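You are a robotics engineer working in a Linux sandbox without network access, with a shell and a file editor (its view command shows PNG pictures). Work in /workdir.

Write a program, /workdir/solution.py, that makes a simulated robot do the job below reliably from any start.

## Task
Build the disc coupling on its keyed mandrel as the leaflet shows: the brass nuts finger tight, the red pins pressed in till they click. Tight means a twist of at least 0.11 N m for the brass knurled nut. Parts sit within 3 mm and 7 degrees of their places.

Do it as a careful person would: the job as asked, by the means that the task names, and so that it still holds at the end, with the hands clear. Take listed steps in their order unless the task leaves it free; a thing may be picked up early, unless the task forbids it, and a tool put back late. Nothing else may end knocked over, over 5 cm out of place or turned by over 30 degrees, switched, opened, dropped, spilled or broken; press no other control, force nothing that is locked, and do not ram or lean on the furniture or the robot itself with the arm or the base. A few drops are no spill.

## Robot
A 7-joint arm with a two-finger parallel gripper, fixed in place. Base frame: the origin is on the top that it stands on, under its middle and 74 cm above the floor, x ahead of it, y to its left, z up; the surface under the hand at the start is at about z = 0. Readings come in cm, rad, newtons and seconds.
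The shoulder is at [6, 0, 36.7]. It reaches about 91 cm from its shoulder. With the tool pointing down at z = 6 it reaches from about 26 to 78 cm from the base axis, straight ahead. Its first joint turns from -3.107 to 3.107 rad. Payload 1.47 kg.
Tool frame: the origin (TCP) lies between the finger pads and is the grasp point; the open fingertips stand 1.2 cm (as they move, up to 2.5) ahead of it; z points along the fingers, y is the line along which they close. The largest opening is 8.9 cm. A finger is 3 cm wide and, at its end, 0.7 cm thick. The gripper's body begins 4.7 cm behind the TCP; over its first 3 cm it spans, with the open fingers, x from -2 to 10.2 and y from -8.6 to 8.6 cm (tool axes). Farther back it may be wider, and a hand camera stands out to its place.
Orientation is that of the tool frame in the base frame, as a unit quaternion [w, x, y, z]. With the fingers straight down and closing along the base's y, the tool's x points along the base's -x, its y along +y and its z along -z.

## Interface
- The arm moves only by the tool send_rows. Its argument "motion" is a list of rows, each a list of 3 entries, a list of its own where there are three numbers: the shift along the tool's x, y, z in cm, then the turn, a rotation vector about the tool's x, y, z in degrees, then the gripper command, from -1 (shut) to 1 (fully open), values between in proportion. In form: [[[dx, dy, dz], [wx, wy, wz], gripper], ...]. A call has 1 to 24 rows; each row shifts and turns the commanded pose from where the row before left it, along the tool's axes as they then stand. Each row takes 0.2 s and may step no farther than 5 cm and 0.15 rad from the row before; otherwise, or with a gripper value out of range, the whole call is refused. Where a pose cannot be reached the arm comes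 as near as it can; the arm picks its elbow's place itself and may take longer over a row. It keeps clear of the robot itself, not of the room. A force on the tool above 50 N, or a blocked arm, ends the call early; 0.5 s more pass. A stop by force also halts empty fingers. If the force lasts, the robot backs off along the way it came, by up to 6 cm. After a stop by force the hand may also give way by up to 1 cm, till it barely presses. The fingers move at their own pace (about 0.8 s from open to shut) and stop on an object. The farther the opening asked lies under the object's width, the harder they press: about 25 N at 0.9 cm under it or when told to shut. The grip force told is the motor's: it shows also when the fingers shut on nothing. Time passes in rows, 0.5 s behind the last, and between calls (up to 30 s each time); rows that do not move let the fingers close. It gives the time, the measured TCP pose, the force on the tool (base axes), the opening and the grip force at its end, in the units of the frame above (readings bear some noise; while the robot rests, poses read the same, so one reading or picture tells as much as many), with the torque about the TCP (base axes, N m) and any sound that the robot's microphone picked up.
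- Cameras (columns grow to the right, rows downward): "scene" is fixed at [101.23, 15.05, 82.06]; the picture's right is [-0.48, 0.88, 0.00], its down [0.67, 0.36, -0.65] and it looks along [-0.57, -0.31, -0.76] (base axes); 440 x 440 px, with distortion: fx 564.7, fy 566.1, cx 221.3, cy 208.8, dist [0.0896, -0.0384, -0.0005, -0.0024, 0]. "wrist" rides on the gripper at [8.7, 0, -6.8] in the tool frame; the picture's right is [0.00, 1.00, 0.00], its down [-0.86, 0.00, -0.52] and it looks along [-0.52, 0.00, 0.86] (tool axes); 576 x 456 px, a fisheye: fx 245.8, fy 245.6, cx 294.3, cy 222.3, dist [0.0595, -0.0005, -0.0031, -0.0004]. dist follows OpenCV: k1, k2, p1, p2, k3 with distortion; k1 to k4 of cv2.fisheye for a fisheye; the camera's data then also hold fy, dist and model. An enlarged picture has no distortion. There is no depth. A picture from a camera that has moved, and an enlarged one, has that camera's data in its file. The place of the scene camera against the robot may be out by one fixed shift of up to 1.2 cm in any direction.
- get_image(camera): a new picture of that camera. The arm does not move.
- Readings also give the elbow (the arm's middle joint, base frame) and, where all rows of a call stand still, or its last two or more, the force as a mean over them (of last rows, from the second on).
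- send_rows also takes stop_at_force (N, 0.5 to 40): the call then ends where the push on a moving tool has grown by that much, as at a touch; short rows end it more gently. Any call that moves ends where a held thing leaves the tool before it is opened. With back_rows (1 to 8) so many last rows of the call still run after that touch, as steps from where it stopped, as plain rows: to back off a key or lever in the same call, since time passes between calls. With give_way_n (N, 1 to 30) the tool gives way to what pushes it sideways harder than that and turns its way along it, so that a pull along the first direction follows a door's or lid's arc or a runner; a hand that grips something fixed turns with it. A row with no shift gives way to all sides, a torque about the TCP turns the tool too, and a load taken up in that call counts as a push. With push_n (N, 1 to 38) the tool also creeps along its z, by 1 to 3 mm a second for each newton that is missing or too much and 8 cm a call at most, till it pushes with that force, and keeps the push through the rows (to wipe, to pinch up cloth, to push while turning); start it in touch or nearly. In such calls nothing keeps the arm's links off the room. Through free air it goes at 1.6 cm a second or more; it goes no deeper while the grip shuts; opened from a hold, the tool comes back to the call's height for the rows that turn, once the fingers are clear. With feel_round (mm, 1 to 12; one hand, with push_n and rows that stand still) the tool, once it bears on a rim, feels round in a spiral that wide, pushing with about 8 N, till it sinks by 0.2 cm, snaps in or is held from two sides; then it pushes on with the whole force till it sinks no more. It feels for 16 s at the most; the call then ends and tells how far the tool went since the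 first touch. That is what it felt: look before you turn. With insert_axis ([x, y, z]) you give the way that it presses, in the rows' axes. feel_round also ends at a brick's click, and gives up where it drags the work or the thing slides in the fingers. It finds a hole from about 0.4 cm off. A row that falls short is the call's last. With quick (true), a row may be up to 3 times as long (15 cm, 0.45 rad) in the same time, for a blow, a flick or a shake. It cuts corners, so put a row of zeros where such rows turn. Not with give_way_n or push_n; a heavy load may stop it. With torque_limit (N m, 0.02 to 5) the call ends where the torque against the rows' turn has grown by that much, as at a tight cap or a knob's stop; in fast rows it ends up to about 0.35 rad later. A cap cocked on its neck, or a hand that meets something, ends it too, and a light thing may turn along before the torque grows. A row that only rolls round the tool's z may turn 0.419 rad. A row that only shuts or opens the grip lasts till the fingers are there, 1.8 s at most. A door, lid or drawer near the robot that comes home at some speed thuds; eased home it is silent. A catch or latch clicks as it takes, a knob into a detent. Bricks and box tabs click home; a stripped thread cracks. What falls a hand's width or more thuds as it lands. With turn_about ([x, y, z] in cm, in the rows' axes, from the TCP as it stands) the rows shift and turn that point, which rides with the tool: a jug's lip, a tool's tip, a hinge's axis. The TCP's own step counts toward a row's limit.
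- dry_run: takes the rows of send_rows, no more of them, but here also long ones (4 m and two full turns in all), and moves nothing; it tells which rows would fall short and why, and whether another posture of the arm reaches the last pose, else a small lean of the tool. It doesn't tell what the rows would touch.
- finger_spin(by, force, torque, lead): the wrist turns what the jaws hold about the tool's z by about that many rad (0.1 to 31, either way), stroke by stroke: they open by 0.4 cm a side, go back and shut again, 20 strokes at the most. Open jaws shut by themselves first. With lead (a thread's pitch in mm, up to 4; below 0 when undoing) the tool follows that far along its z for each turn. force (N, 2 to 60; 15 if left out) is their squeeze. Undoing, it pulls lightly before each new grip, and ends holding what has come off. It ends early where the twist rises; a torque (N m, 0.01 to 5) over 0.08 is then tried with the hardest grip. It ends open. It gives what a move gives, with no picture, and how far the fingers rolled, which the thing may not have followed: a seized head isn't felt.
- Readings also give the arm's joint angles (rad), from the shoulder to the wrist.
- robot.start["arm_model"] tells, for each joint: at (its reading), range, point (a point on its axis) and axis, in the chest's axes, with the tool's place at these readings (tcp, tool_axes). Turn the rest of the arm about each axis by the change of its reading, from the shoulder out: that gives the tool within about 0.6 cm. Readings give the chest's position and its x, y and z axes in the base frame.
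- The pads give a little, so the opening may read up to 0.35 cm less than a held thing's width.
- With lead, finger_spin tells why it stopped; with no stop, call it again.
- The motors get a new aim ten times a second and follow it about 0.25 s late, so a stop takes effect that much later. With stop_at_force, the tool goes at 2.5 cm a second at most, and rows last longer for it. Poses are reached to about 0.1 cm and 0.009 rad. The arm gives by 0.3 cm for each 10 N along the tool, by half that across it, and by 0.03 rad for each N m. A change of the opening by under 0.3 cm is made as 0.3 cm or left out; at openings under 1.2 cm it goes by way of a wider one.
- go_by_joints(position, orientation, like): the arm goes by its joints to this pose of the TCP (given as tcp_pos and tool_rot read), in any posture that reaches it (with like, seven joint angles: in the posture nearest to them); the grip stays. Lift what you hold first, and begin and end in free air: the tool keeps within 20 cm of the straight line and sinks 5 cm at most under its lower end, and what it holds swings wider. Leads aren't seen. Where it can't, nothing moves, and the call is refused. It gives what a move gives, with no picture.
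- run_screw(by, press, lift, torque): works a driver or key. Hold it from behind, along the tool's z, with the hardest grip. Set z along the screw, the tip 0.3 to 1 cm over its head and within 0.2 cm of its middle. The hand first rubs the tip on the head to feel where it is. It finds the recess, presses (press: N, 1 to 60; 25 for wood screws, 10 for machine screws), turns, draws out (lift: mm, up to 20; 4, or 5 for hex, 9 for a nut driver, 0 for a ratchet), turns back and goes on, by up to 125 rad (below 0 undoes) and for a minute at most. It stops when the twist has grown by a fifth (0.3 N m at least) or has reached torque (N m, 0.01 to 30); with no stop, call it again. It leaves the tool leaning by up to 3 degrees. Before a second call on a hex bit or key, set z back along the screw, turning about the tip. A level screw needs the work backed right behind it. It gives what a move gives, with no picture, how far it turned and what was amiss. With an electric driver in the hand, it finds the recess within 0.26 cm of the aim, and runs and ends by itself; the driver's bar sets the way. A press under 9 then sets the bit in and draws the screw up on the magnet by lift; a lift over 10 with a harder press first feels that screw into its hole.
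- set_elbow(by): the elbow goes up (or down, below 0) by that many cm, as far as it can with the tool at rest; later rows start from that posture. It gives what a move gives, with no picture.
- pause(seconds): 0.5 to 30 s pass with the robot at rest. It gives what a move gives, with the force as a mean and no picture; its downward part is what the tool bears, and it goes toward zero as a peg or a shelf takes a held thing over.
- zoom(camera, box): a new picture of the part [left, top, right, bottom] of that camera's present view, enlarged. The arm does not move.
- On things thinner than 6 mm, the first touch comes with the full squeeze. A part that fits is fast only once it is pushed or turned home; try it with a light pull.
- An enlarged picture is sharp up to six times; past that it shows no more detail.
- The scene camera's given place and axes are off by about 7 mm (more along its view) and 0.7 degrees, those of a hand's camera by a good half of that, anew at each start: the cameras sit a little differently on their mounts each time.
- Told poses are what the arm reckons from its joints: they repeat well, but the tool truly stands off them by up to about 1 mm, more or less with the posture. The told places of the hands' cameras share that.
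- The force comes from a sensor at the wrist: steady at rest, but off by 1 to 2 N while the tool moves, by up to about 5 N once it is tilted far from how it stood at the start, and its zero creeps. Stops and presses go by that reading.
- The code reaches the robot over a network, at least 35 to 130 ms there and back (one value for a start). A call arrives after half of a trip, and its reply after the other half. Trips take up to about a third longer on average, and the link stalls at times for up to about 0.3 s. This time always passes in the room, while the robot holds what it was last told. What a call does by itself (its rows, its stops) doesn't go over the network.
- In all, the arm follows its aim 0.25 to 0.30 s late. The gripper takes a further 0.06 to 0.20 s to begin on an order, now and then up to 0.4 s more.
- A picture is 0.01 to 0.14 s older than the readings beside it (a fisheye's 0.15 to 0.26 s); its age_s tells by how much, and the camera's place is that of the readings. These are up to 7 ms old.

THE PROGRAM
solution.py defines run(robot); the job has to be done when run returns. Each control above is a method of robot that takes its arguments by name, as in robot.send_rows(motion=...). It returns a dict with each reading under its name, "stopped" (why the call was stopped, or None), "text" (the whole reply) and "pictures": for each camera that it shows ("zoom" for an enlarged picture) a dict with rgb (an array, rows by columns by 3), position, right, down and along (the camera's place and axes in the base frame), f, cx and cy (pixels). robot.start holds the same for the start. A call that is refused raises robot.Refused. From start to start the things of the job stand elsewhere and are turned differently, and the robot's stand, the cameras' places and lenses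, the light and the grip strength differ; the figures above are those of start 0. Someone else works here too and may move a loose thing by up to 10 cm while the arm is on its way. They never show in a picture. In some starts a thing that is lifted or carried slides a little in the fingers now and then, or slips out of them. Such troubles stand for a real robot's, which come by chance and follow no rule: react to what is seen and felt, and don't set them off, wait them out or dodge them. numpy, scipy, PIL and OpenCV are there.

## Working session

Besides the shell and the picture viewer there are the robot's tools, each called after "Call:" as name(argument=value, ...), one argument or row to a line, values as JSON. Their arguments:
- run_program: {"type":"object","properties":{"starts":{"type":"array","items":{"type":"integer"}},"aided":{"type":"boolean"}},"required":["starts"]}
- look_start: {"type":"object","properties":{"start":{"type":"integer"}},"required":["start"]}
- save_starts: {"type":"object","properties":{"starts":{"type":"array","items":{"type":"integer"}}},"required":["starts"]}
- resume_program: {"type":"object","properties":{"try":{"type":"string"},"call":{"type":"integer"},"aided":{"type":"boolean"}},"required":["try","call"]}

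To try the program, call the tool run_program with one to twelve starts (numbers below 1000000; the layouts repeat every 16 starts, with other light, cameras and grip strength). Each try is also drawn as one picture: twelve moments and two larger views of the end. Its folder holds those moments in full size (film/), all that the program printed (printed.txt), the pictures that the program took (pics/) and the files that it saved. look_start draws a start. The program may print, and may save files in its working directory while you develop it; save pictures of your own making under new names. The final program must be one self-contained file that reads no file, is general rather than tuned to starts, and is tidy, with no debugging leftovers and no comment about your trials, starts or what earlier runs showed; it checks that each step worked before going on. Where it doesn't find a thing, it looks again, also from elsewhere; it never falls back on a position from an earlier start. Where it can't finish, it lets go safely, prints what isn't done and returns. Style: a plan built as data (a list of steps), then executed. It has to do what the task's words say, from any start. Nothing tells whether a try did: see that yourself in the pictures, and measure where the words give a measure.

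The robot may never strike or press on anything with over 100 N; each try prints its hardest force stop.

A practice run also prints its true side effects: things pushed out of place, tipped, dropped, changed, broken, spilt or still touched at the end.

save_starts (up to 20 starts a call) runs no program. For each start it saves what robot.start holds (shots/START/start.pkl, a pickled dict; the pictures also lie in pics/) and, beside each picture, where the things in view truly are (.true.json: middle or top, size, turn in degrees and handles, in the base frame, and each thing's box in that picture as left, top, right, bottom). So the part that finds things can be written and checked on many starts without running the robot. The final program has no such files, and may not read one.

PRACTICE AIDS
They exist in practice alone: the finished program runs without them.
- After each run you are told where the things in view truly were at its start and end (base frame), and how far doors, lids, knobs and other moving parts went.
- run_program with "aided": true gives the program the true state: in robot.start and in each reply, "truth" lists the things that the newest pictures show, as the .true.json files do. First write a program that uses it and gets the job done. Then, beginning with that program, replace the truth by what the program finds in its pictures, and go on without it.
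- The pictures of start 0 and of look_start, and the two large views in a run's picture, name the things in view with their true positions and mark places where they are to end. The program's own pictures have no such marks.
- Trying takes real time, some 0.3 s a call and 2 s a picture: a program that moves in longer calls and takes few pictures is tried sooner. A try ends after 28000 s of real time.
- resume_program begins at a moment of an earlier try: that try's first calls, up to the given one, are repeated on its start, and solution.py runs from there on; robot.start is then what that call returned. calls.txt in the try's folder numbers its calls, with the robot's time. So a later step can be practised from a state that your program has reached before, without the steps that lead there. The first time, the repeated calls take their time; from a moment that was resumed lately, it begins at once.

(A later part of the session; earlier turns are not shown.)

```bash
cd /workdir; cat src/g_builder.py; cat dev/harness.py dev/mk.sh
```

```text
# ---------------------------------------------------------------- moving and looking

SURVEY_HEIGHT = 32
NEAR_VIEWS = [(-13, 0), (-13, 25), (13, 25), (13, 0), (13, -25), (-13, -25)]
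FAR_VIEWS = [(-13, 42), (13, 42), (34, 22), (34, 0), (34, -22), (13, -42), (-13, -42)]


class Missing(Setback):
    """A part is not where it was thought to be."""


class Scout:
    """Takes the hand about the bench and keeps track of what is where."""

    def __init__(self, robot):
        self.arm, self.bench = Arm(robot), Bench(shift(40))
        self.load = self.held = None

    def planner(self, without=(), extra=()):
        parts = [part for part in self.bench.parts if part is not self.load and part not in without]
        return Planner(self.arm.model, self.bench, [*parts, *extra])

    def riders(self):
        """Points of the hand and of what it holds, in the tool frame."""
        load = [apply(self.held, self.load.shape.skin[::9])] if self.load else []
        return np.vstack([hand_cloud(self.arm.opening), *load])

    def rise(self):
        """Goes straight up till the hand is clear of all things."""
        height = self.planner().shortfall(self.arm.pose, self.riders())
        if height > 0.3:
            self.arm.glide(raised(self.arm.pose, height), step=1.0)

    def travel(self, pose, joints):
        """Goes to the pose, or as far above it as is needed to stay clear of all things."""
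        self.rise()
        planner, cloud = self.planner(), self.riders()
        last = self.arm.model.follow(raised(pose, planner.shortfall(pose, cloud)), joints)
        for skipped in range(4 * (last is not None)):
            route = next(islice(planner.routes(self.arm.joints, last, cloud), 2 * skipped, None), None)
            if route is None:
                break
            with suppress(Refusal):
                for posture in route:
                    self.arm.swing(posture)
                return
        raise Refusal("there is no clear way for the arm")

    def visit(self, poses, costs):
        """Goes to the best of several poses that the arm can get to."""
        joints, strain = self.arm.model.solve(poses)
        for best in np.argsort(strain + costs)[:min(5, np.isfinite(strain).sum())]:
            with suppress(Refusal):
                self.travel(poses[best], joints[best])
                return self.arm.settle()
        raise Refusal("the arm cannot get to its viewpoint")

    def overlook(self, place):
        """Brings the camera high over a place, or as near to that as the arm reaches."""
        shoulder = self.arm.model.shoulder[:2]
        away = place[:2] - shoulder
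        bearing, poses, costs = np.arctan2(away[1], away[0]), [], []
        for reach, aside in product(np.arange(28, 82, 4), np.arange(-120, 121, 60) * DEG):
            pose = hand_down(bearing + aside, 25 * DEG)
            pose[:2, 3] = shoulder + polar(reach, bearing) - (pose @ self.arm.camera)[:2, 3]
            poses.append(raised(pose, SURVEY_HEIGHT))
            costs.append(abs(reach - np.hypot(*away)) / 4 + 0.2 * abs(aside))
        self.visit(poses, costs)

    def plate_candidates(self):
        pictures = self.arm.robot.start["pictures"]
        yield from plate_guesses([Shot(picture, Mount()) for picture in pictures.values()])
        for bearing in np.array([0, -60, -120, 60, 120]) * DEG:
            self.overlook(np.array(polar(55, bearing)))
            yield from plate_guesses([self.arm.picture()])

    def find_mandrel(self):
        for guess in self.plate_candidates():
            self.bench = Bench(guess)
            self.overlook(guess[:3, 3])
            shot = self.arm.close_up(guess[:3, 3], 10)
            fit = max((locate_plate(guess @ turn(z=yaw), shot, 3) for yaw in (0, np.pi / 2)),
                      key=lambda fit: fit.quality)
            if fit.quality > 0.5:
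                self.bench = Bench(levelled(fit.pose))
                return shot
        raise Setback("the mandrel is nowhere to be seen")

    def scan(self, views):
        """Wide and enlarged pictures from over places that are given in the plate's frame."""
        wide_shots, close_ups = [], []
        for place in apply(self.bench.mandrel.pose, [(*view, 0) for view in views]):
            with suppress(Refusal):
                self.overlook(place)
                wide_shots.append(self.arm.picture())
                close_ups.append(self.arm.close_up(place, 20))
        if not wide_shots:
            raise Setback("the bench could not be looked over")
        return wide_shots, close_ups

    def survey(self):
        """Finds the mandrel and the parts, and calibrates the camera on the way."""
        shots = [self.find_mandrel()]
        mandrel, mount = self.bench.mandrel, self.arm.mount
        wide_shots, close_ups = self.scan(NEAR_VIEWS)
        shots += close_ups
        mandrel.pose = calibrate(mount, mandrel.pose, shots).pose
        self.bench.take_stock(wide_shots, close_ups)
        away = mandrel.middle - self.arm.model.shoulder
        for aside in (0, 2.1, -2.1):
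            heading = np.arctan2(away[1], away[0]) + aside
            with suppress(Refusal):
                self.visit([frame(mandrel.middle + 14 * UP) @ hand_down(heading)], [0])
                shots.append(self.arm.close_up(mandrel.points[::50]))
        mandrel.pose = turn_to_key(calibrate(mount, mandrel.pose, shots).pose, shots)

    def look_again(self, needed):
        """Surveys the loose parts anew; farther out too, unless all that are needed show."""
        wide_shots, close_ups = [], []
        for views in (NEAR_VIEWS, FAR_VIEWS):
            for gathered, more in zip((wide_shots, close_ups), self.scan(views)):
                gathered += more
            self.bench.take_stock(wide_shots, close_ups)
            if not needed - Counter(part.kind for part in self.bench.loose):
                return

    def neighbours(self, part):
        return [other.body for other in self.bench.parts
                if other is not part and other is not self.load and gap(other.pose, part.pose) < 12]

    def pinpoint(self, part):
        """Locates a loose part closely from where the hand is."""
        shot, others = self.arm.close_up(part.points[::20], 1.0), self.neighbours(part)
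        if part.upright:
            ranges = {0: (0.6, 0.1), 1: (0.6, 0.1), 5: (6 * DEG * (part.kind not in WAIST), 2 * DEG)}
            fit = locate(part.body, [shot], ranges, UPRIGHT, others)
        else:
            heading = np.arctan2(-part.pose[1, 2], -part.pose[0, 2])
            fit = locate_lying(part.kind, part.middle, heading, [shot], self.bench.mandrel.pose, others)
        trace("pinpoint", part.kind, fit.quality, (fit.pose - part.pose)[:3, 3], shot=shot, body=Body(part.shape, fit.pose))
        if fit.quality < 0.4:
            raise Missing(f"the {part.kind} is not where it was")
        part.pose = fit.pose

    def check_load(self):
        """Measures how the held part sits in the fingers."""
        arm, part = self.arm, self.load
        arm.settle()
        if arm.opening < 0.3:
            self.load = None
            raise Missing(f"the {part.kind} slipped out of the fingers")
        body, pivot = Body(part.shape, arm.pose @ self.held), arm.pose @ shift(z=2)
        shot = arm.close_up(apply(body.pose, part.shape.skin[::20]), 0.6)
        ranges = {0: (0.4, 0.08), 2: (0.6, 0.08)}
        fit = locate(body, [shot], ranges, [0.15, 0.05, 0.08, 0.01, 0.03, 0.05], pivot=pivot)
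        trace("held", part.kind, fit.quality, untwist(inverse(pivot) @ fit.pose @ inverse(body.pose) @ pivot), arm.opening, shot=shot, body=Body(part.shape, fit.pose))
        if fit.quality < 0.4:
            raise Setback(f"the {part.kind} sits askew in the fingers")
        self.held = inverse(arm.pose) @ fit.pose

    def sight(self, parts):
        """An enlarged picture of parts of the stack, past what the hand holds."""
        shot = self.arm.close_up(np.vstack([part.points[::40] for part in parts]), 0.3)
        if self.load:
            shot.blockers.append(Body(self.load.shape, self.arm.pose @ self.held))
        return shot

    def fit_stack(self, parts, shots):
        """Where the first of some built parts seems to be, as the arm stands now."""
        body, plate = joined(parts), self.bench.mandrel.pose
        others = [self.bench.mandrel.body] * (self.bench.mandrel not in parts)
        fit = refine(body, shots, [0.15, 0.15, 0.07, 0.003, 0.003, 0.03], others, reach=0.25)
        trace("stack", parts[0].kind, fit.quality, untwist(inverse(body.pose) @ fit.pose), shot=shots[-1], body=Body(body.shape, fit.pose))
        if fit.quality < 0.35:
            raise Setback(f"the {parts[0].kind} is not seen in its place")
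        if others:
            swivel = plate @ turn(z=yaw_of(fit.pose) - yaw_of(body.pose)) @ inverse(plate)
            for part in parts:
                part.pose = swivel @ part.pose
        return fit.pose


# ---------------------------------------------------------------- handling parts

TIGHTENING_TORQUE, PRESS_FORCE = 0.16, 36
FEELERS = [(0, 0), (0, 0), *(polar(radius, k * np.pi / 3 + radius * 5)
                            for radius in (0.15, 0.3) for k in range(6))]


class Builder(Scout):
    """Picks parts up and fits them."""

    def __init__(self, robot):
        super().__init__(robot)
        self.failed = []

    def options(self, part, planner, to_place=False):
        """Yields (cost, index, grasp, joints) for the usable grasps of a part, the best first."""
        holds = grasps(part, yaw_of(self.bench.mandrel.pose))
        costs = [np.inf if to_place and not hold.fit_to_place else hold.cost
                 + 4 * sum(abs(hold.pose - pose)[:3].max() < 0.4 for pose in self.failed)
                 for hold in holds]
        for index, cost, joints in planner.rank(
                [hold.pose for hold in holds], [(hold.width, hold.opening) for hold in holds], costs):
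            yield cost, index, holds[index], joints

    def deliveries(self, kind, slot, held, width, planner):
        """Yields (cost, turn, joints) for the ways to bring a held part to its seat."""
        place, turns = raised(self.bench.seat(kind, slot), JOINTS[kind].release), like_turns(kind)
        for index, cost, joints in planner.rank(
                [place @ like @ inverse(held) for like in turns],
                [(width, width + 0.6)] * len(turns), [0] * len(turns)):
            yield cost, turns[index], joints

    def best_hold(self, part, slot):
        """The best grasp that also serves to fit the part, as (cost, part, index, joints)."""
        planner, found = self.planner([part]), []
        for cost, index, hold, joints in islice(self.options(part, planner, True), 12):
            if found and cost > found[0][0] - 0.3:
                break
            held = inverse(hold.pose) @ part.pose
            for extra, _, _ in islice(self.deliveries(part.kind, slot, held, hold.width, planner), 1):
                found = sorted([*found, (cost + extra, part, index, joints)], key=lambda f: f[0])
        return found[:1]

    def descend(self, target, force=4):
        """Goes down to the pose in shortening stages; tells whether nothing stopped the hand."""
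        return all(self.arm.glide(raised(target, height), step=0.5, stop_at_force=force)
                   for height in (0.8, 0.35, 0) if self.arm.pose[2, 3] > target[2, 3] + height + 0.1)

    def pick(self, part, index, joints):
        arm, north = self.arm, yaw_of(self.bench.mandrel.pose)
        hold = grasps(part, north)[index]
        self.failed.append(hold.pose)
        self.rise()
        arm.jaws(hold.opening)
        self.travel(hold.pose, joints)
        arm.settle()
        self.pinpoint(part)
        hold = grasps(part, north)[index]
        if not arm.can_glide(hold.pose):
            raise Refusal(f"the {part.kind} is out of reach that way")
        if not self.descend(hold.pose) and arm.pose[2, 3] > hold.pose[2, 3] + 0.2:
            raise Missing(f"the hand met something over the {part.kind}")
        trace("at grasp", untwist(inverse(hold.pose) @ arm.pose), arm.force)
        arm.jaws(0)
        trace("shut", arm.opening, hold.width, arm.force)
        if not -0.5 < arm.opening - hold.width < 0.2:
            arm.jaws(hold.opening)
            raise Missing(f"the fingers did not close on the {part.kind}")
        self.failed.pop()
        self.bench.loose.remove(part)
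        self.load, self.held = part, inverse(arm.pose) @ part.pose
        self.held[1, 3] = (inverse(hold.pose) @ part.pose)[1, 3]
        self.hold, self.lifted_from = hold, arm.pose
        arm.glide(raised(arm.pose, 1.0), step=0.3)
        self.rise()

    def let_go(self):
        """Opens the fingers a little and returns the part, posed as it was left."""
        part, self.load = self.load, None
        part.pose = self.arm.pose @ self.held
        self.arm.jaws(self.hold.width + 0.6)
        return part

    def parking(self, planner):
        """Yields (pose, joints) to set the held part down at, such that it is easy to take."""
        part, width = self.load, self.hold.width
        tool = turn(z=0) @ frame((0, 0, self.lifted_from[2, 3]), self.lifted_from[:3, :3])
        tool = shift(*-apply(tool @ self.held, (0, 0, WAIST.get(part.kind, 0)))[:2]) @ tool
        moves = [shift(*spot) @ turn(z=angle) for spot in planner.free_spots(self.arm.pose[:3, 3])
                 for angle in np.arange(0, 360, 30) * DEG]
        if part.kind == "red pin" and not part.upright:
            axis = -(tool @ self.held)[:2, 2]
            again = pinch((0, 0, 0.7), 0.15, 1.4, np.arctan2(axis[1], axis[0]), 55 * DEG, -1.1).pose
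            costs = np.full(len(moves), np.inf)
            for index, cost, _ in islice(planner.rank([move @ again for move in moves],
                                                      [(1.4, 2.3)] * len(moves),
                                                      np.arange(len(moves)) / 60), 30):
                costs[index] = cost
        else:
            costs = np.arange(len(moves)) / 60
        for index, _, joints in planner.rank([move @ raised(tool, 0.05) for move in moves],
                                             [(width, width + 0.6)] * len(moves), costs):
            yield moves[index] @ tool, joints

    def set_down(self):
        """Stands or lays the held part on a free spot of the bench."""
        for pose, joints in islice(self.parking(self.planner()), 4):
            with suppress(Refusal):
                self.travel(pose, joints)
                self.descend(pose, force=3)
                part = self.let_go()
                if not part.upright:
                    heading = np.arctan2(-part.pose[1, 2], -part.pose[0, 2])
                    part.pose = lying(part.kind, part.middle, heading)
                else:
                    part.pose = levelled(part.pose)
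                self.bench.loose.append(part)
                return self.rise()
        raise Setback(f"there is no free spot for the {self.load.kind}")

    def relocate(self, part):
        """Moves a part to where it is easier to take; tells whether it has any grasp."""
        for _, index, _, joints in islice(self.options(part, self.planner([part])), 1):
            self.pick(part, index, joints)
            self.set_down()
            return True
        return False

    def make_room(self):
        """Moves away the parts that could not be reached once the stack stands."""
        stack = [Part(kind, nominal_seat(kind, slot, self.bench.mandrel.pose))
                 for kind, slot in FITTINGS]
        for part in sorted(self.bench.loose, key=lambda part: -gap(part.pose, stack[0].pose)):
            if part.kind in WAIST and gap(part.pose, stack[0].pose) < 13:
                others = [other for other in self.bench.loose if other.kind in JOINTS]
                cost = next(self.options(part, self.planner(others, stack)), [np.inf])[0]
                if cost > 4:
                    self.relocate(part)

    def fetch(self, kind, slot):
        """Picks up a part of the kind so that it can be fitted, moving it first if need be."""
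        for _ in range(4):
            parts = [part for part in self.bench.loose if part.kind == kind]
            if not parts:
                raise Missing(f"no {kind} is to be seen")
            holds = [hold for part in parts for hold in self.best_hold(part, slot)]
            if holds and min(hold[0] for hold in holds) < 6:
                return self.pick(*min(holds, key=lambda hold: hold[0])[1:])
            movable = sorted((part for part in self.bench.loose if part.kind in JOINTS),
                             key=lambda part: (part.kind != kind, gap(part.pose, parts[0].pose)))
            if not any(self.relocate(part) for part in movable[:4]):
                break
        raise Missing(f"no {kind} can be taken hold of")

    def aim(self, kind, slot):
        """Brings the held part over its seat; returns the pose that it is to take there."""
        arm, joint = self.arm, JOINTS[kind]
        guides = self.bench.guides(kind)
        options = self.deliveries(kind, slot, self.held, self.hold.width, self.planner())
        for _, like, joints in islice(options, 4):
            with suppress(Refusal):
                goal = self.bench.seat(kind, slot) @ like
                self.travel(goal @ inverse(self.held), joints)
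                break
        else:
            raise Setback(f"the {kind} cannot be brought to its place")
        self.check_load()
        shots = [self.sight(guides)]
        goal = self.bench.seat(kind, slot, self.fit_stack(guides, shots)) @ like
        if not self.descend(raised(goal, joint.entry + 0.8) @ inverse(self.held)):
            raise Setback(f"the {kind} met something on its way down")
        arm.settle()
        shots.append(self.sight(guides))
        return self.bench.seat(kind, slot, self.fit_stack(guides, shots)) @ like

    def insert(self, kind, slot):
        """Lowers the held part along its guide, feeling round if it catches on the top."""
        arm, joint = self.arm, JOINTS[kind]
        goal = self.aim(kind, slot)
        for offset in FEELERS:
            seated = shift(*offset) @ goal @ inverse(self.held)
            arm.glide(raised(seated, joint.entry + 0.6), step=0.3)
            arm.glide(raised(seated, joint.entry + 0.25), step=0.3)
            trace("poised", (arm.pose - seated)[:3, 3], arm.force)
            arm.glide(raised(seated, max(joint.entry - 0.9, joint.release - 0.15)), step=0.12, stop_at_force=6)
            trace("entered", (arm.pose - seated)[:3, 3], arm.force, arm.reply["stopped"])
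            if not arm.reply["stopped"] and joint.entry - 0.9 > joint.release - 0.15:
                arm.glide(raised(seated, joint.release - 0.15), step=0.25, stop_at_force=8)
                trace("lowered", (arm.pose - seated)[:3, 3], arm.force, arm.reply["stopped"])
            if arm.pose[2, 3] - seated[2, 3] < joint.release + 0.25:
                return
            arm.glide(raised(arm.pose, joint.entry + 0.9 + seated[2, 3] - arm.pose[2, 3]), step=0.4)
            self.check_load()
        raise Setback(f"the {kind} does not go on")

    def confirm(self, part):
        """Checks in a picture that a part sits on its seat."""
        self.rise()
        self.arm.settle()
        shot = self.arm.close_up(part.points[::20], 0.8)
        fit = refine(part.body, [shot], [0.06, 0.06, 0.3, 0.01, 0.01, 0.04], self.neighbours(part), reach=0.25)
        trace("confirm", part.kind, fit.quality, untwist(inverse(part.pose) @ fit.pose), shot=shot, body=Body(part.shape, fit.pose))

    def place(self, kind, slot):
        """Puts a part on the stack."""
        self.fetch(kind, slot)
        self.insert(kind, slot)
        part = self.let_go()
        part.pose = self.bench.seat(kind, slot)
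        self.bench.built.append(part)
        self.confirm(part)

    def screw_on(self, kind, slot):
        self.fetch(kind, slot)
        self.insert(kind, slot)
        for _ in range(3):
            reply = self.arm.command("finger_spin", by=31, force=15, torque=TIGHTENING_TORQUE, lead=1.0)
            trace("spin", reply["text"])
            if reply["stopped"]:
                break
        part = self.let_go()
        part.pose = self.bench.seat(kind, slot)
        self.bench.built.append(part)
        self.confirm(part)

    def press_in(self, kind, slot):
        arm = self.arm
        self.place(kind, slot)
        pin = self.bench.built[-1]
        arm.jaws(0)
        top = frame(apply(pin.pose, (0, 0, PIN_LENGTH)))
        poses = [top @ hand_down(angle) @ shift(z=-tip_depth(0))
                 for angle in yaw_of(pin.pose) + JOINTS[kind].angles[slot] + np.array([0.5, -0.5]) * np.pi]
        index, _, joints = next(self.planner([pin]).rank(poses, [(0,)] * 2, [0, 0]))
        self.travel(poses[index], joints)
        self.descend(raised(poses[index], 1.4))
        for force in (4, PRESS_FORCE):
            arm.glide(raised(poses[index], -1.3), step=0.1, stop_at_force=force)
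            trace("press", (arm.pose - poses[index])[:3, 3], arm.reply["text"])
        arm.glide(raised(poses[index], 1.5))
        self.confirm(pin)


# ---------------------------------------------------------------- the plan

FITTINGS = [(kind, slot) for kind, joint in JOINTS.items() for slot in range(len(joint.angles or [0]))]
ACTIONS = {"brass nut": Builder.screw_on, "red pin": Builder.press_in}
Step = namedtuple("Step", "name action arguments")
PLAN = [Step("survey the bench", Builder.survey, ()),
        Step("make room round the mandrel", Builder.make_room, ()),
        *(Step(f"fit {kind} {slot + 1}", ACTIONS.get(kind, Builder.place), (kind, slot))
          for kind, slot in FITTINGS)]


def attempt(builder, step):
    for _ in range(3):
        try:
            step.action(builder, *step.arguments)
            return True
        except Setback as setback:
            print(f"{step.name}: {setback}")
            if builder.load:
                builder.set_down()
            if isinstance(setback, Missing):
                builder.look_again(Counter(kind for kind, _ in FITTINGS[len(builder.bench.built):]))
    return False


def run(robot):
    builder = Builder(robot)
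    for index, step in enumerate(PLAN):
        trace("STEP", step.name, builder=builder)
        if not attempt(builder, step):
            print("Not done:", ", ".join(step.name for step in PLAN[index:]))
            break
    builder.rise()


# ---- development harness (not part of the final program)
import pickle as _pickle, time as _time, traceback as _traceback, os as _os
_STATE = {"robot": None, "n": 0}


def trace(*items, shot=None, body=None, builder=None):
    calls = len(_STATE["robot"].log) - 1
    def show(v):
        if isinstance(v, np.ndarray):
            return "[" + " ".join(f"{x:.3f}" if len(v) == 6 and k > 2 else f"{x:.2f}" for k, x in enumerate(v)) + "]"
        return f"{v:.2f}" if isinstance(v, float) else str(v).replace("\n", " | ")
    _STATE["lines"].append(f"{calls} " + " ".join(map(show, items)))
    open("trace.txt", "a").write(_STATE["lines"][-1] + "\n")
    if shot is not None:
        im = (shot.rgb * 255).astype(np.uint8).copy()
        for p in shot.project(apply(body.pose, shot.visible_edges(body)[:, :3])):
            cv2.circle(im, (int(p[0] * 16), int(p[1] * 16)), 16, (255, 0, 255), -1, cv2.LINE_AA, 4)
        cv2.imwrite(f"fit_{calls:04d}_{items[0]}.jpg", im[..., ::-1])
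    if builder is not None:
        b = builder.bench
        _pickle.dump(dict(mount=builder.arm.mount.error, plate=b.mandrel.pose, corner=b.grid.corner, tint=b.tint, relief=b.relief.astype(np.float16), open=b.open,
                          built=[(p.kind, p.pose) for p in b.built], loose=[(p.kind, p.pose) for p in b.loose], grip=builder.arm.grip, step=items[1]),
                     open(f"state_{calls:04d}.pkl", "wb"))


class _Logged:
    def __init__(self, robot):
        self._robot, self.start, self.Refused, self.log = robot, robot.start, robot.Refused, []
        self.log.append(("start", {}, robot.start))

    def __getattr__(self, name):
        def call(**arguments):
            try:
                reply = getattr(self._robot, name)(**arguments)
            except self._robot.Refused as refusal:
                self.log.append((name, arguments, {"refused": str(refusal)}))
                trace("REFUSED", name, refusal)
                raise
            self.log.append((name, arguments, reply))
            if reply.get("heard"):
                trace("HEARD", reply["heard"])
            return reply
        return call


def _harness(main):
    def run(robot):
        logged = _Logged(robot)
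        _STATE.update(robot=logged, lines=[])
        began = _time.process_time()
        try:
            main(logged)
        except Exception:
            print(_traceback.format_exc()[-1500:])
        print("cpu", round(_time.process_time() - began, 1), "calls", len(logged.log))
        _pickle.dump(logged.log, open("log.pkl", "wb"))
    return run


def _resumed(robot, folder, call):
    """A builder in the state saved at `call` of an earlier try, with the arm where it is now."""
    now = robot.start
    robot.start = _pickle.load(open(f"/workdir/runs/{folder}/log.pkl", "rb"))[0][2]
    state = _pickle.load(open(f"/workdir/runs/{folder}/state_{call:04d}.pkl", "rb"))
    builder = Builder(robot)
    builder.arm.note(robot.pause(seconds=0.5))
    builder.arm.aimed, builder.arm.grip, builder.arm.mount.error = builder.arm.pose, state["grip"], state["mount"]
    b = builder.bench = Bench(state["plate"])
    b.grid.corner, b.tint, b.relief, b.open = state["corner"], state["tint"], state["relief"].astype(np.float32), state["open"]
    b.built, b.loose = [Part(*p) for p in state["built"]], [Part(*p) for p in state["loose"]]
    return builder, [s.name for s in PLAN].index(state["step"])


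_run, run = run, _harness(run)
#!/bin/sh
cd /workdir && cat src/[a-z]_*.py dev/harness.py $1 > solution.py && python -c "import solution" && rm -rf __pycache__
```

```bash
cd /workdir; cat runs/011_start9/trace.txt | cut -c1-260; cat dev/t5.py; cat dev/lg.py dev/load.py
```

```text
0 STEP survey the bench
43 STEP make room round the mandrel
43 STEP fit studded hub 1
48 pinpoint studded hub 0.82 [0.03 0.02 0.01]
52 at grasp [0.05 -0.06 -0.03 0.006 0.004 0.001] [-0.10 0.20 0.80]
53 shut 7.01 7.04 [-0.04 -0.08 0.70]
59 held studded hub 0.85 [-0.05 0.02 -0.03 0.000 -0.008 -0.014] 7.01
60 stack mandrel 0.94 [-0.02 -0.03 -0.01 -0.002 0.000 0.000]
65 stack mandrel 0.87 [-0.01 -0.03 -0.02 -0.002 -0.001 0.001]
67 poised [0.01 -0.07 6.73] [0.10 0.10 -2.50]
68 entered [-0.05 0.05 5.51] [0.10 -0.90 -2.80] None
69 lowered [-0.02 0.03 0.08] [0.00 -1.60 -2.60] stopped in row 23: the force on the tool changed by as much as was asked; the commanded pose now lies on the row's line, as far along as the tool got
73 confirm studded hub 0.87 [0.05 0.01 0.02 0.002 0.006 0.004]
73 STEP fit spacer bush 1
78 pinpoint spacer bush 0.78 [0.01 -0.01 0.00]
82 at grasp [-0.02 -0.03 0.05 0.002 0.002 -0.000] [-0.40 -0.50 0.30]
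83 shut 0.00 1.40 [-0.25 -0.12 0.49]
116 pinpoint spacer bush 0.81 [0.01 0.02 0.00]
120 at grasp [-0.01 -0.08 0.03 -0.006 -0.006 0.001] [-0.70 0.20 0.60]
121 shut 1.39 1.40 [-0.57 0.25 0.94]
127 held spacer bush 0.97 [-0.08 0.01 -0.00 0.000 0.020 0.000] 1.39
128 stack studded hub 0.85 [0.03 0.01 0.00 -0.000 0.000 0.003]
133 stack studded hub 0.85 [0.02 0.02 0.01 -0.000 0.000 -0.000]
135 poised [0.06 -0.05 2.39] [-0.30 -0.20 0.50]
136 entered [-0.04 0.09 1.13] [-1.50 -0.60 0.20] None
137 lowered [-0.01 0.01 -0.01] [-1.20 0.50 3.80] None
141 confirm spacer bush 0.95 [0.01 0.03 -0.07 -0.001 -0.001 0.000]
141 STEP fit spacer bush 2
146 pinpoint spacer bush 0.80 [0.01 0.04 0.00]
150 at grasp [0.02 0.02 0.03 0.000 0.000 -0.000] [-0.40 0.40 0.80]
151 shut 1.39 1.40 [-0.50 0.40 0.92]
156 held spacer bush 0.88 [-0.07 0.00 -0.00 0.000 0.018 -0.000] 1.39
157 stack studded hub 0.79 [-0.01 0.06 -0.05 -0.001 -0.000 0.001]
162 stack studded hub 0.79 [0.05 -0.01 0.01 -0.000 0.000 -0.005]
164 poised [-0.01 -0.02 2.35] [-0.10 -0.10 0.50]
165 entered [-0.01 -0.08 1.86] [-1.70 0.30 0.20] stopped in row 7: the force on the tool changed by as much as was asked; the commanded pose now lies on the row's line, as far along as the tool got
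168 held spacer bush 0.96 [-0.02 -0.03 0.02 -0.000 0.007 0.003] 1.39
170 poised [0.05 -0.08 2.37] [-0.70 0.00 0.60]
171 entered [0.00 0.03 1.20] [-0.20 0.10 0.70] None
172 lowered [0.00 0.01 -0.03] [-2.40 1.00 4.10] None
176 confirm spacer bush 0.91 [0.02 -0.01 -0.15 0.002 0.000 0.000]
176 STEP fit spacer bush 3
181 pinpoint spacer bush 0.78 [0.01 -0.00 -0.00]
185 at grasp [-0.02 0.06 0.05 0.004 -0.007 0.005] [-0.50 -0.10 0.70]
186 shut 1.39 1.40 [-0.45 -0.12 0.70]
192 held spacer bush 1.00 [-0.10 -0.04 0.01 -0.001 0.019 -0.001] 1.39
193 stack studded hub 0.74 [0.04 -0.05 -0.01 -0.000 -0.001 0.002]
198 stack studded hub 0.74 [0.05 -0.05 0.01 -0.000 -0.001 -0.001]
200 poised [-0.02 0.01 2.40] [-0.40 0.00 0.60]
201 entered [0.03 0.04 1.91] [-0.60 0.10 0.70] stopped in row 8: the force on the tool changed by as much as was asked; the commanded pose now lies on the row's line, as far along as the tool got
204 held spacer bush 1.00 [-0.03 0.03 0.01 0.000 0.003 -0.003] 1.39
206 poised [-0.01 0.02 2.36] [-0.50 0.20 0.40]
207 entered [0.01 -0.00 1.13] [-1.50 2.80 1.40] None
208 lowered [-0.03 0.01 -0.04] [-0.50 1.20 0.50] stopped in row 6: the force on the tool changed by as much as was asked; the commanded pose now lies on the row's line, as far along as the tool got
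212 confirm spacer bush 0.98 [0.04 -0.00 -0.15 -0.001 0.001 0.000]
212 STEP fit flex ring 1
217 pinpoint flex ring 0.87 [-0.01 0.01 0.01]
221 at grasp [-0.01 -0.11 0.02 -0.002 0.001 0.001] [-0.50 0.10 1.00]
222 shut 1.39 1.40 [-0.60 0.22 1.02]
227 held flex ring 0.77 [0.05 0.02 -0.02 -0.002 0.004 0.006] 1.39
228 stack studded hub 0.74 [0.00 -0.05 -0.05 -0.000 0.000 -0.017]
233 stack studded hub 0.75 [0.00 -0.05 -0.06 -0.000 0.000 0.000]
235 poised [0.08 -0.07 1.29] [-0.70 -0.10 0.20]
236 entered [-0.01 0.06 0.24] [-0.50 0.30 0.50] None
237 lowered [0.04 -0.04 0.09] [-1.50 1.30 5.30] None
241 confirm flex ring 0.81 [-0.02 -0.05 0.06 0.001 0.001 0.002]
241 STEP fit brass nut 1
247 pinpoint brass nut 0.83 [0.02 -0.00 0.00]
251 at grasp [0.05 0.02 -0.02 0.004 -0.003 0.002] [-0.40 0.20 0.50]
252 shut 1.61 1.60 [-0.55 0.09 0.62]
257 held brass nut 0.79 [-0.13 0.02 0.00 -0.000 0.020 -0.001] 1.61
258 stack studded hub 0.73 [0.02 -0.06 0.04 -0.001 0.001 0.001]
263 stack studded hub 0.71 [0.03 -0.05 0.04 -0.001 0.001 0.000]
265 poised [-0.01 -0.00 1.04] [-0.20 -0.20 0.50]
266 entered [-0.00 -0.07 0.55] [-1.70 -0.20 3.60] None
267 spin time_s: 395.0 | tcp_pos: [37.75, -15.1, 8.7] | tool_rot: [-0.004, 0.439, 0.898, -0.007] | wrist_force: [-0.5, -0.3, 0.8] | mean force: [-0.41, -0.31, 0.66] | wrist_torque: [0.04, -0.06, 0.01] | opening: 2.52 | grasp_force: 0.1 | joint angles: [0.588, 
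268 spin time_s: 464.9 | tcp_pos: [37.69, -15.14, 8.62] | tool_rot: [-0.007, 0.444, 0.896, -0.003] | wrist_force: [-1.0, -0.4, 0.7] | mean force: [-1.15, -0.46, 0.77] | wrist_torque: [0.05, -0.14, 0.0] | opening: 2.47 | grasp_force: 0.1 | joint angles: [0.597,
269 spin time_s: 500.1 | tcp_pos: [37.55, -15.03, 8.62] | tool_rot: [0.005, 0.793, -0.609, -0.001] | wrist_force: [-0.8, -0.2, 0.3] | mean force: [-0.56, -0.26, 0.25] | wrist_torque: [0.02, -0.1, 0.01] | opening: 2.47 | grasp_force: 0.1 | joint angles: [0.019,
273 confirm brass nut 0.78 [-0.07 0.07 0.17 -0.002 -0.001 0.000]
273 STEP fit brass nut 2
279 pinpoint brass nut 0.81 [-0.03 -0.01 0.00]
283 at grasp [-0.00 0.01 0.05 0.001 -0.001 -0.001] [-1.00 -0.10 0.70]
284 shut 1.61 1.60 [-1.06 -0.28 0.83]
291 held brass nut 0.80 [-0.09 -0.00 -0.01 -0.000 0.017 0.000] 1.61
292 stack studded hub 0.74 [-0.02 -0.02 0.04 -0.001 -0.000 -0.039]
297 stack studded hub 0.69 [-0.04 -0.02 0.00 -0.001 0.000 -0.003]
299 poised [0.03 0.02 1.08] [-1.00 0.00 0.60]
300 entered [0.00 0.07 0.59] [-1.50 0.50 1.00] stopped in row 6: the force on the tool changed by as much as was asked; the commanded pose now lies on the row's line, as far along as the tool got
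301 spin time_s: 595.9 | tcp_pos: [44.04, -13.87, 8.43] | tool_rot: [-0.001, 0.341, 0.94, 0.008] | wrist_force: [-0.8, -0.2, 0.4] | mean force: [-0.79, -0.25, 0.47] | wrist_torque: [0.03, -0.11, 0.0] | opening: 2.47 | grasp_force: 0.1 | joint angles: [0.489, 0
302 spin time_s: 664.2 | tcp_pos: [43.97, -13.82, 8.07] | tool_rot: [0.003, 0.344, 0.939, 0.003] | wrist_force: [-0.9, -0.3, 0.7] | mean force: [-0.98, -0.4, 0.81] | wrist_torque: [0.05, -0.11, 0.0] | opening: 2.52 | grasp_force: 0.1 | joint angles: [0.529, 0.
303 spin time_s: 727.0 | tcp_pos: [43.97, -13.85, 8.03] | tool_rot: [-0.004, 0.997, 0.077, -0.001] | wrist_force: [-0.7, -0.1, 0.8] | mean force: [-0.71, 0.09, 0.95] | wrist_torque: [0.01, -0.09, 0.01] | opening: 2.52 | grasp_force: 0.0 | joint angles: [-0.291
307 confirm brass nut 0.82 [-0.03 -0.05 0.09 0.002 -0.001 -0.000]
307 STEP fit brass nut 3
313 pinpoint brass nut 0.81 [0.00 0.01 0.00]
317 at grasp [-0.04 -0.08 -0.01 0.002 0.001 0.003] [-0.90 0.20 1.00]
318 shut 1.61 1.60 [-0.96 0.22 1.16]
324 held brass nut 0.68 [-0.02 -0.04 0.00 -0.001 -0.006 -0.001] 1.61
325 stack studded hub 0.65 [0.02 -0.04 0.04 -0.001 -0.000 -0.031]
330 stack studded hub 0.65 [0.02 -0.04 0.04 -0.001 0.000 -0.001]
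332 poised [-0.00 -0.02 1.05] [-1.00 -0.40 1.20]
333 entered [-0.01 0.00 0.56] [-1.70 0.10 1.40] stopped in row 6: the force on the tool changed by as much as was asked; the commanded pose now lies on the row's line, as far along as the tool got
334 spin time_s: 821.5 | tcp_pos: [39.76, -8.81, 8.35] | tool_rot: [0.002, 0.306, 0.952, -0.006] | wrist_force: [-0.7, -0.2, 1.1] | mean force: [-0.85, -0.06, 1.11] | wrist_torque: [0.03, -0.08, 0.01] | opening: 2.52 | grasp_force: 0.0 | joint angles: [0.646, 
335 spin time_s: 890.6 | tcp_pos: [39.67, -8.83, 7.97] | tool_rot: [-0.002, 0.311, 0.95, -0.002] | wrist_force: [-0.9, -0.3, 0.6] | mean force: [-0.81, -0.23, 0.64] | wrist_torque: [0.05, -0.12, 0.01] | opening: 2.52 | grasp_force: 0.0 | joint angles: [0.672, 
336 spin time_s: 926.0 | tcp_pos: [39.84, -8.84, 8.0] | tool_rot: [-0.001, -0.68, 0.733, 0.003] | wrist_force: [-0.2, -0.1, 0.7] | mean force: [-0.52, -0.16, 0.93] | wrist_torque: [0.02, -0.01, 0.01] | opening: 2.47 | grasp_force: 0.0 | joint angles: [0.209, 0
340 confirm brass nut 0.82 [-0.05 0.05 0.05 -0.000 -0.001 0.000]
340 STEP fit drilled hub 1
344 pinpoint drilled hub 0.81 [0.01 0.03 -0.00]
348 at grasp [-0.04 0.07 0.10 -0.002 -0.002 -0.005] [-0.60 -0.10 1.30]
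349 shut 3.79 3.80 [-0.82 -0.02 2.04]
355 held drilled hub 0.83 [0.06 -0.00 -0.02 -0.003 -0.003 -0.003] 3.79
356 stack studded hub 0.65 [0.06 -0.04 0.04 -0.001 0.000 0.024]
361 stack studded hub 0.64 [0.06 -0.05 0.05 -0.001 0.001 0.001]
363 poised [-0.09 0.01 1.55] [-0.50 0.10 -1.90]
364 entered [0.01 0.01 0.26] [-2.00 -0.10 -2.40] None
365 lowered [0.01 -0.01 0.03] [-2.70 0.60 -0.10] None
369 confirm drilled hub 0.87 [0.03 -0.00 0.01 0.002 0.002 -0.005]
369 STEP fit red pin 1
376 pinpoint red pin 0.78 [0.24 -0.02 0.00]
380 at grasp [-0.03 -0.01 -0.05 -0.005 -0.006 0.001] [-0.90 0.00 1.20]
381 shut 1.39 1.40 [-0.89 -0.03 1.21]
388 held red pin 0.96 [-0.01 0.01 -0.00 -0.000 0.010 -0.002] 1.39
389 stack drilled hub 0.84 [0.08 -0.11 0.02 0.001 0.001 -0.003]
394 stack drilled hub 0.73 [0.07 -0.09 0.00 0.001 0.002 -0.000]
396 poised [0.02 -0.10 2.22] [-0.80 -0.40 1.00]
397 entered [-0.02 -0.02 1.26] [-2.00 -1.40 6.20] None
398 lowered [-0.04 -0.02 0.75] [-1.60 -1.80 4.20] None
402 confirm red pin 0.29 [0.01 0.00 -0.01 -0.000 0.001 -0.000]
409 press [0.04 -0.04 0.75] time_s: 1013.2 | tcp_pos: [43.34, -10.05, 11.35] | tool_rot: [0.0, 0.915, -0.405, 0.0] | wrist_force: [-0.2, 0.3, 1.2] | wrist_torque: [-0.05, -0.04, 0.0] | opening: 0.0 | grasp_force: 17.9 | joint angles: [-0.255, 0.185, -0.009, 2.
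410 press [0.07 -0.04 0.02] time_s: 1018.0 | tcp_pos: [43.37, -10.05, 10.62] | tool_rot: [-0.001, 0.914, -0.406, 0.0] | wrist_force: [-11.9, 4.0, 33.5] | wrist_torque: [0.07, 0.3, -0.1] | opening: 0.0 | grasp_force: 14.4 | joint angles: [-0.18, 0.213, -0.077, 
414 confirm red pin 0.90 [0.02 -0.03 -0.08 0.003 0.002 -0.000]
414 STEP fit red pin 2
421 pinpoint red pin 0.75 [-0.07 -0.01 0.00]
425 at grasp [0.02 -0.09 0.04 -0.001 -0.008 -0.005] [-0.20 0.60 0.80]
426 shut 1.37 1.40 [-0.16 0.13 1.22]
436 held red pin 0.93 [0.01 0.04 0.00 -0.002 0.006 0.005] 1.37
437 stack drilled hub 0.70 [0.05 0.09 0.01 -0.000 -0.001 -0.033]
442 stack drilled hub 0.72 [0.05 0.12 0.03 0.001 -0.000 -0.001]
444 poised [-0.02 -0.09 2.21] [-0.50 0.10 0.50]
445 entered [0.03 0.01 1.22] [-1.60 -1.10 5.80] None
446 lowered [0.02 0.00 0.78] [-0.10 -1.10 3.10] None
450 confirm red pin 0.31 [0.01 -0.00 0.02 0.000 0.001 0.000]
458 press [0.03 -0.05 0.76] time_s: 1079.5 | tcp_pos: [36.93, -11.33, 11.36] | tool_rot: [0.0, -0.575, 0.818, -0.004] | wrist_force: [0.0, 0.0, 1.0] | wrist_torque: [-0.01, 0.01, 0.0] | opening: 0.0 | grasp_force: 17.3 | joint angles: [-0.169, 0.045, -0.178, 2
459 press [0.04 -0.13 0.00] time_s: 1084.3 | tcp_pos: [36.94, -11.41, 10.6] | tool_rot: [-0.001, -0.575, 0.818, 0.001] | wrist_force: [-1.6, 0.0, 2.9] | wrist_torque: [-0.01, -0.04, 0.0] | opening: 0.0 | grasp_force: 14.9 | joint angles: [-0.168, 0.079, -0.176
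463 confirm red pin 0.87 [0.03 0.01 0.02 -0.001 0.001 0.000]
463 STEP fit red pin 3
469 pinpoint red pin 0.66 [-0.11 0.17 -0.00]
473 at grasp [-0.12 -0.03 -0.01 0.002 0.002 0.001] [-1.30 -0.20 0.80]
474 shut 1.39 1.40 [-0.96 0.04 1.15]
482 held red pin 0.98 [0.04 -0.03 0.01 0.002 -0.006 0.005] 1.39
483 stack drilled hub 0.85 [0.03 -0.01 0.02 0.001 -0.002 0.001]
488 stack drilled hub 0.84 [0.02 -0.02 0.02 0.001 -0.002 -0.000]
490 poised [0.02 -0.04 2.30] [-0.50 0.20 0.50]
491 entered [-0.01 0.07 1.34] [-0.40 0.10 1.30] stopped in row 11: the force on the tool changed by as much as was asked; the commanded pose now lies on the row's line, as far along as the tool got
494 held red pin 0.87 [-0.01 0.01 -0.02 0.000 0.013 -0.014] 1.39
496 poised [0.04 0.07 2.25] [-0.80 0.40 0.50]
497 entered [-0.00 0.02 1.32] [-0.40 0.60 0.80] stopped in row 10: the force on the tool changed by as much as was asked; the commanded pose now lies on the row's line, as far along as the tool got
500 held red pin 0.87 [0.02 -0.01 0.01 0.001 0.003 0.000] 1.39
502 poised [-0.03 -0.10 2.22] [0.00 0.20 0.70]
503 entered [0.06 -0.04 1.36] [-1.10 -0.60 1.00] stopped in row 10: the force on the tool changed by as much as was asked; the commanded pose now lies on the row's line, as far along as the tool got
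506 held red pin 0.89 [0.01 0.03 -0.01 -0.002 0.013 0.005] 1.39
508 poised [-0.00 -0.07 2.31] [-0.60 0.40 0.60]
509 entered [-0.00 -0.03 1.28] [1.00 -1.20 4.90] None
510 lowered [0.02 -0.00 0.79] [0.80 -1.70 3.70] None
514 confirm red pin 0.24 [0.04 -0.01 0.08 0.001 0.003 0.000]
520 press [0.05 0.07 0.72] time_s: 1159.1 | tcp_pos: [41.22, -16.23, 11.32] | tool_rot: [0.0, 0.996, 0.09, -0.001] | wrist_force: [-0.1, 0.2, 1.0] | wrist_torque: [-0.03, 0.0, 0.0] | opening: 0.0 | grasp_force: 17.1 | joint angles: [-0.431, 0.188, 0.0, 2.55, -
521 press [0.15 -0.08 0.00] time_s: 1163.9 | tcp_pos: [41.32, -16.38, 10.6] | tool_rot: [-0.001, 0.996, 0.093, 0.003] | wrist_force: [-9.1, 3.8, 31.4] | wrist_torque: [0.05, 0.18, 0.15] | opening: 0.0 | grasp_force: 15.2 | joint angles: [-0.438, 0.216, 0.003, 
525 confirm red pin 0.86 [0.03 -0.02 -0.11 0.003 0.004 -0.000]


def main(robot):
    builder, _ = _resumed(robot, "011_start9", 241)
    arm = builder.arm
    start = arm.pose
    def nut():
        r = robot.zoom(camera="wrist", box=[220, 200, 370, 350])
        t = r["truth"]; t = t if isinstance(t, list) else t["things"]
        return [(x["centre"], x["yaw"]) for x in t if "nut" in x["name"] and x["centre"][2] > 4]
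    def spin(**k):
        t = arm.reply["time_s"]
        r = arm.command("finger_spin", **k); arm.aimed = arm.pose
        print(k, round(r["time_s"] - t, 1), r["tcp_pos"], r["fingers rolled"], r["strokes"], r["text"].split("\n")[-1][:30], r.get("heard"), nut())
        return "rose" in r["text"]
    def probe(limit, n=8):
        arm.settle()
        t0 = np.array(arm.reply["wrist_torque"])
        arm.jaws(0)
        arm.settle()
        p0 = arm.pose
        out = [arm.reply["wrist_torque"][2] - t0[2], arm.force.round(0), arm.opening, nut()]
        for k in range(n):
            r = arm.command("send_rows", motion=[[[0, 0, 0], [0, 0, 1.5], -1]] * 4)
            out.append(f"{untwist(inverse(p0) @ arm.pose)[5]:.2f}:{r['wrist_torque'][2] - t0[2]:.2f}{r.get('heard') or ''}")
            if abs(r["wrist_torque"][2] - t0[2]) > limit:
                break
        print("probe", limit, arm.pose[:3, 3].round(2), r["grasp_force"], *out, nut())
        arm.jaws(2.4); arm.aimed = arm.pose
    def centre(z):
        pose = arm.pose.copy(); pose[:3, 3] = (*start[:2, 3], z)
        pose[:3, :3] = hand_down(yaw_of(arm.pose))[:3, :3]
        arm.glide(pose, step=0.2)
    print(start[:3, 3], nut())
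    spin(by=18, lead=1.0)
    centre(8.15)
    probe(0.2, 3)
    spin(by=12, lead=1.0)
    centre(7.95)
    spin(by=31, force=15, torque=0.16, lead=1.0)
    centre(7.95)
    probe(0.2)
    centre(8.8)
    probe(0.2)
    centre(7.95)
    probe(0.35)


run = _harness(main)
import pickle,sys,re,glob
d=glob.glob(f'/workdir/runs/{sys.argv[1]}*')[0]
log=pickle.load(open(d+'/log.pkl','rb'))
SKIP=('tool_rot','joint angles','elbow','chest','joints allow','wrist_force','time_s','tcp_pos','wrist_torque','opening','grasp_force','mean force')
def idx(a):
    if '-' in a: x,y=map(int,a.split('-')); return range(x,y+1)
    if a.isdigit(): return [int(a)]
    return [i for i,l in enumerate(log) if l[0]==a]
for a in sys.argv[2:]:
  for i in idx(a):
    n,args,r=log[i]
    ar={k:(len(v) if k=='motion' else v) for k,v in args.items() if k not in('position','orientation','like','camera','box')}
    extra=[l for l in r.get('text','').split('\n') if not l.startswith(SKIP) and n not in('zoom','get_image')]
    print(i,n,ar,r.get('time_s'),r.get('tcp_pos'),r.get('mean force',r.get('wrist_force')),r.get('wrist_torque'),r.get('opening'),' | '.join(extra)[:330],r.get('refused',''))
import glob, pickle, subprocess, os
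import numpy as np
src=''.join(open(f).read() for f in sorted(glob.glob('/workdir/src/[a-z]_*.py')))
open('/workdir/dev/core.py','w').write(src)
from core import *
import core
def pose_of(r):
    w,x,y,z=r['tool_rot']; return frame(r['tcp_pos'],Rotation.from_quat([x,y,z,w]).as_matrix())
def load(path,mount=None):
    log=pickle.load(open(path+'/log.pkl','rb'))
    mount=mount or Mount(); shots=[]; truth={}
    for i,(name,args,r) in enumerate(log):
        if 'tcp_pos' in r: pose,op=pose_of(r),r['opening']
        if name in('get_image','zoom'):
            pic=list(r['pictures'].values())[0]
            s=Shot(pic,mount,Body(hand_shape(op),pose)); s.kind=name; s.index=i; s.truth=r.get('truth'); shots.append(s)
        t=r.get('truth') or []
        if isinstance(t,dict): t=t.get('things',[])
        for th in t: truth[(th['name'],tuple(np.round(th['centre'],0)))]=th
    return log,shots,list(truth.values()),mount
def survey_dir(s): return glob.glob(f'/workdir/runs/00[789]_start{s}')[0]
def save(name,ims,n=4,sc=1.0):
    ims=[np.clip(i*255,0,255).astype(np.uint8) if i.dtype!=np.uint8 else i for i in ims]
    ims=[np.dstack([i]*3) if i.ndim==2 else i for i in ims]
    if sc!=1: ims=[cv2.resize(i,None,fx=sc,fy=sc,interpolation=cv2.INTER_AREA if sc<1 else cv2.INTER_NEAREST) for i in ims]
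    w=max(i.shape[1] for i in ims);h=max(i.shape[0] for i in ims)
    W=np.zeros((h*((len(ims)+n-1)//n),w*n,3),np.uint8)
    for k,i in enumerate(ims): W[(k//n)*h:(k//n)*h+i.shape[0],(k%n)*w:(k%n)*w+i.shape[1]]=i
    cv2.imwrite('/workdir/pics/'+name,W[...,::-1])
def overlay(shot,bodies,others=(),im=None):
    im=(shot.rgb*255).astype(np.uint8).copy() if im is None else im
    for k,b in enumerate(bodies):
        e=shot.visible_edges(b,others)
        for p in shot.project(apply(b.pose,e[:,:3])):
            cv2.circle(im,(int(p[0]*16),int(p[1]*16)),14,[(255,0,255),(0,255,255),(255,128,0)][k%3],-1,cv2.LINE_AA,4)
    return im
```

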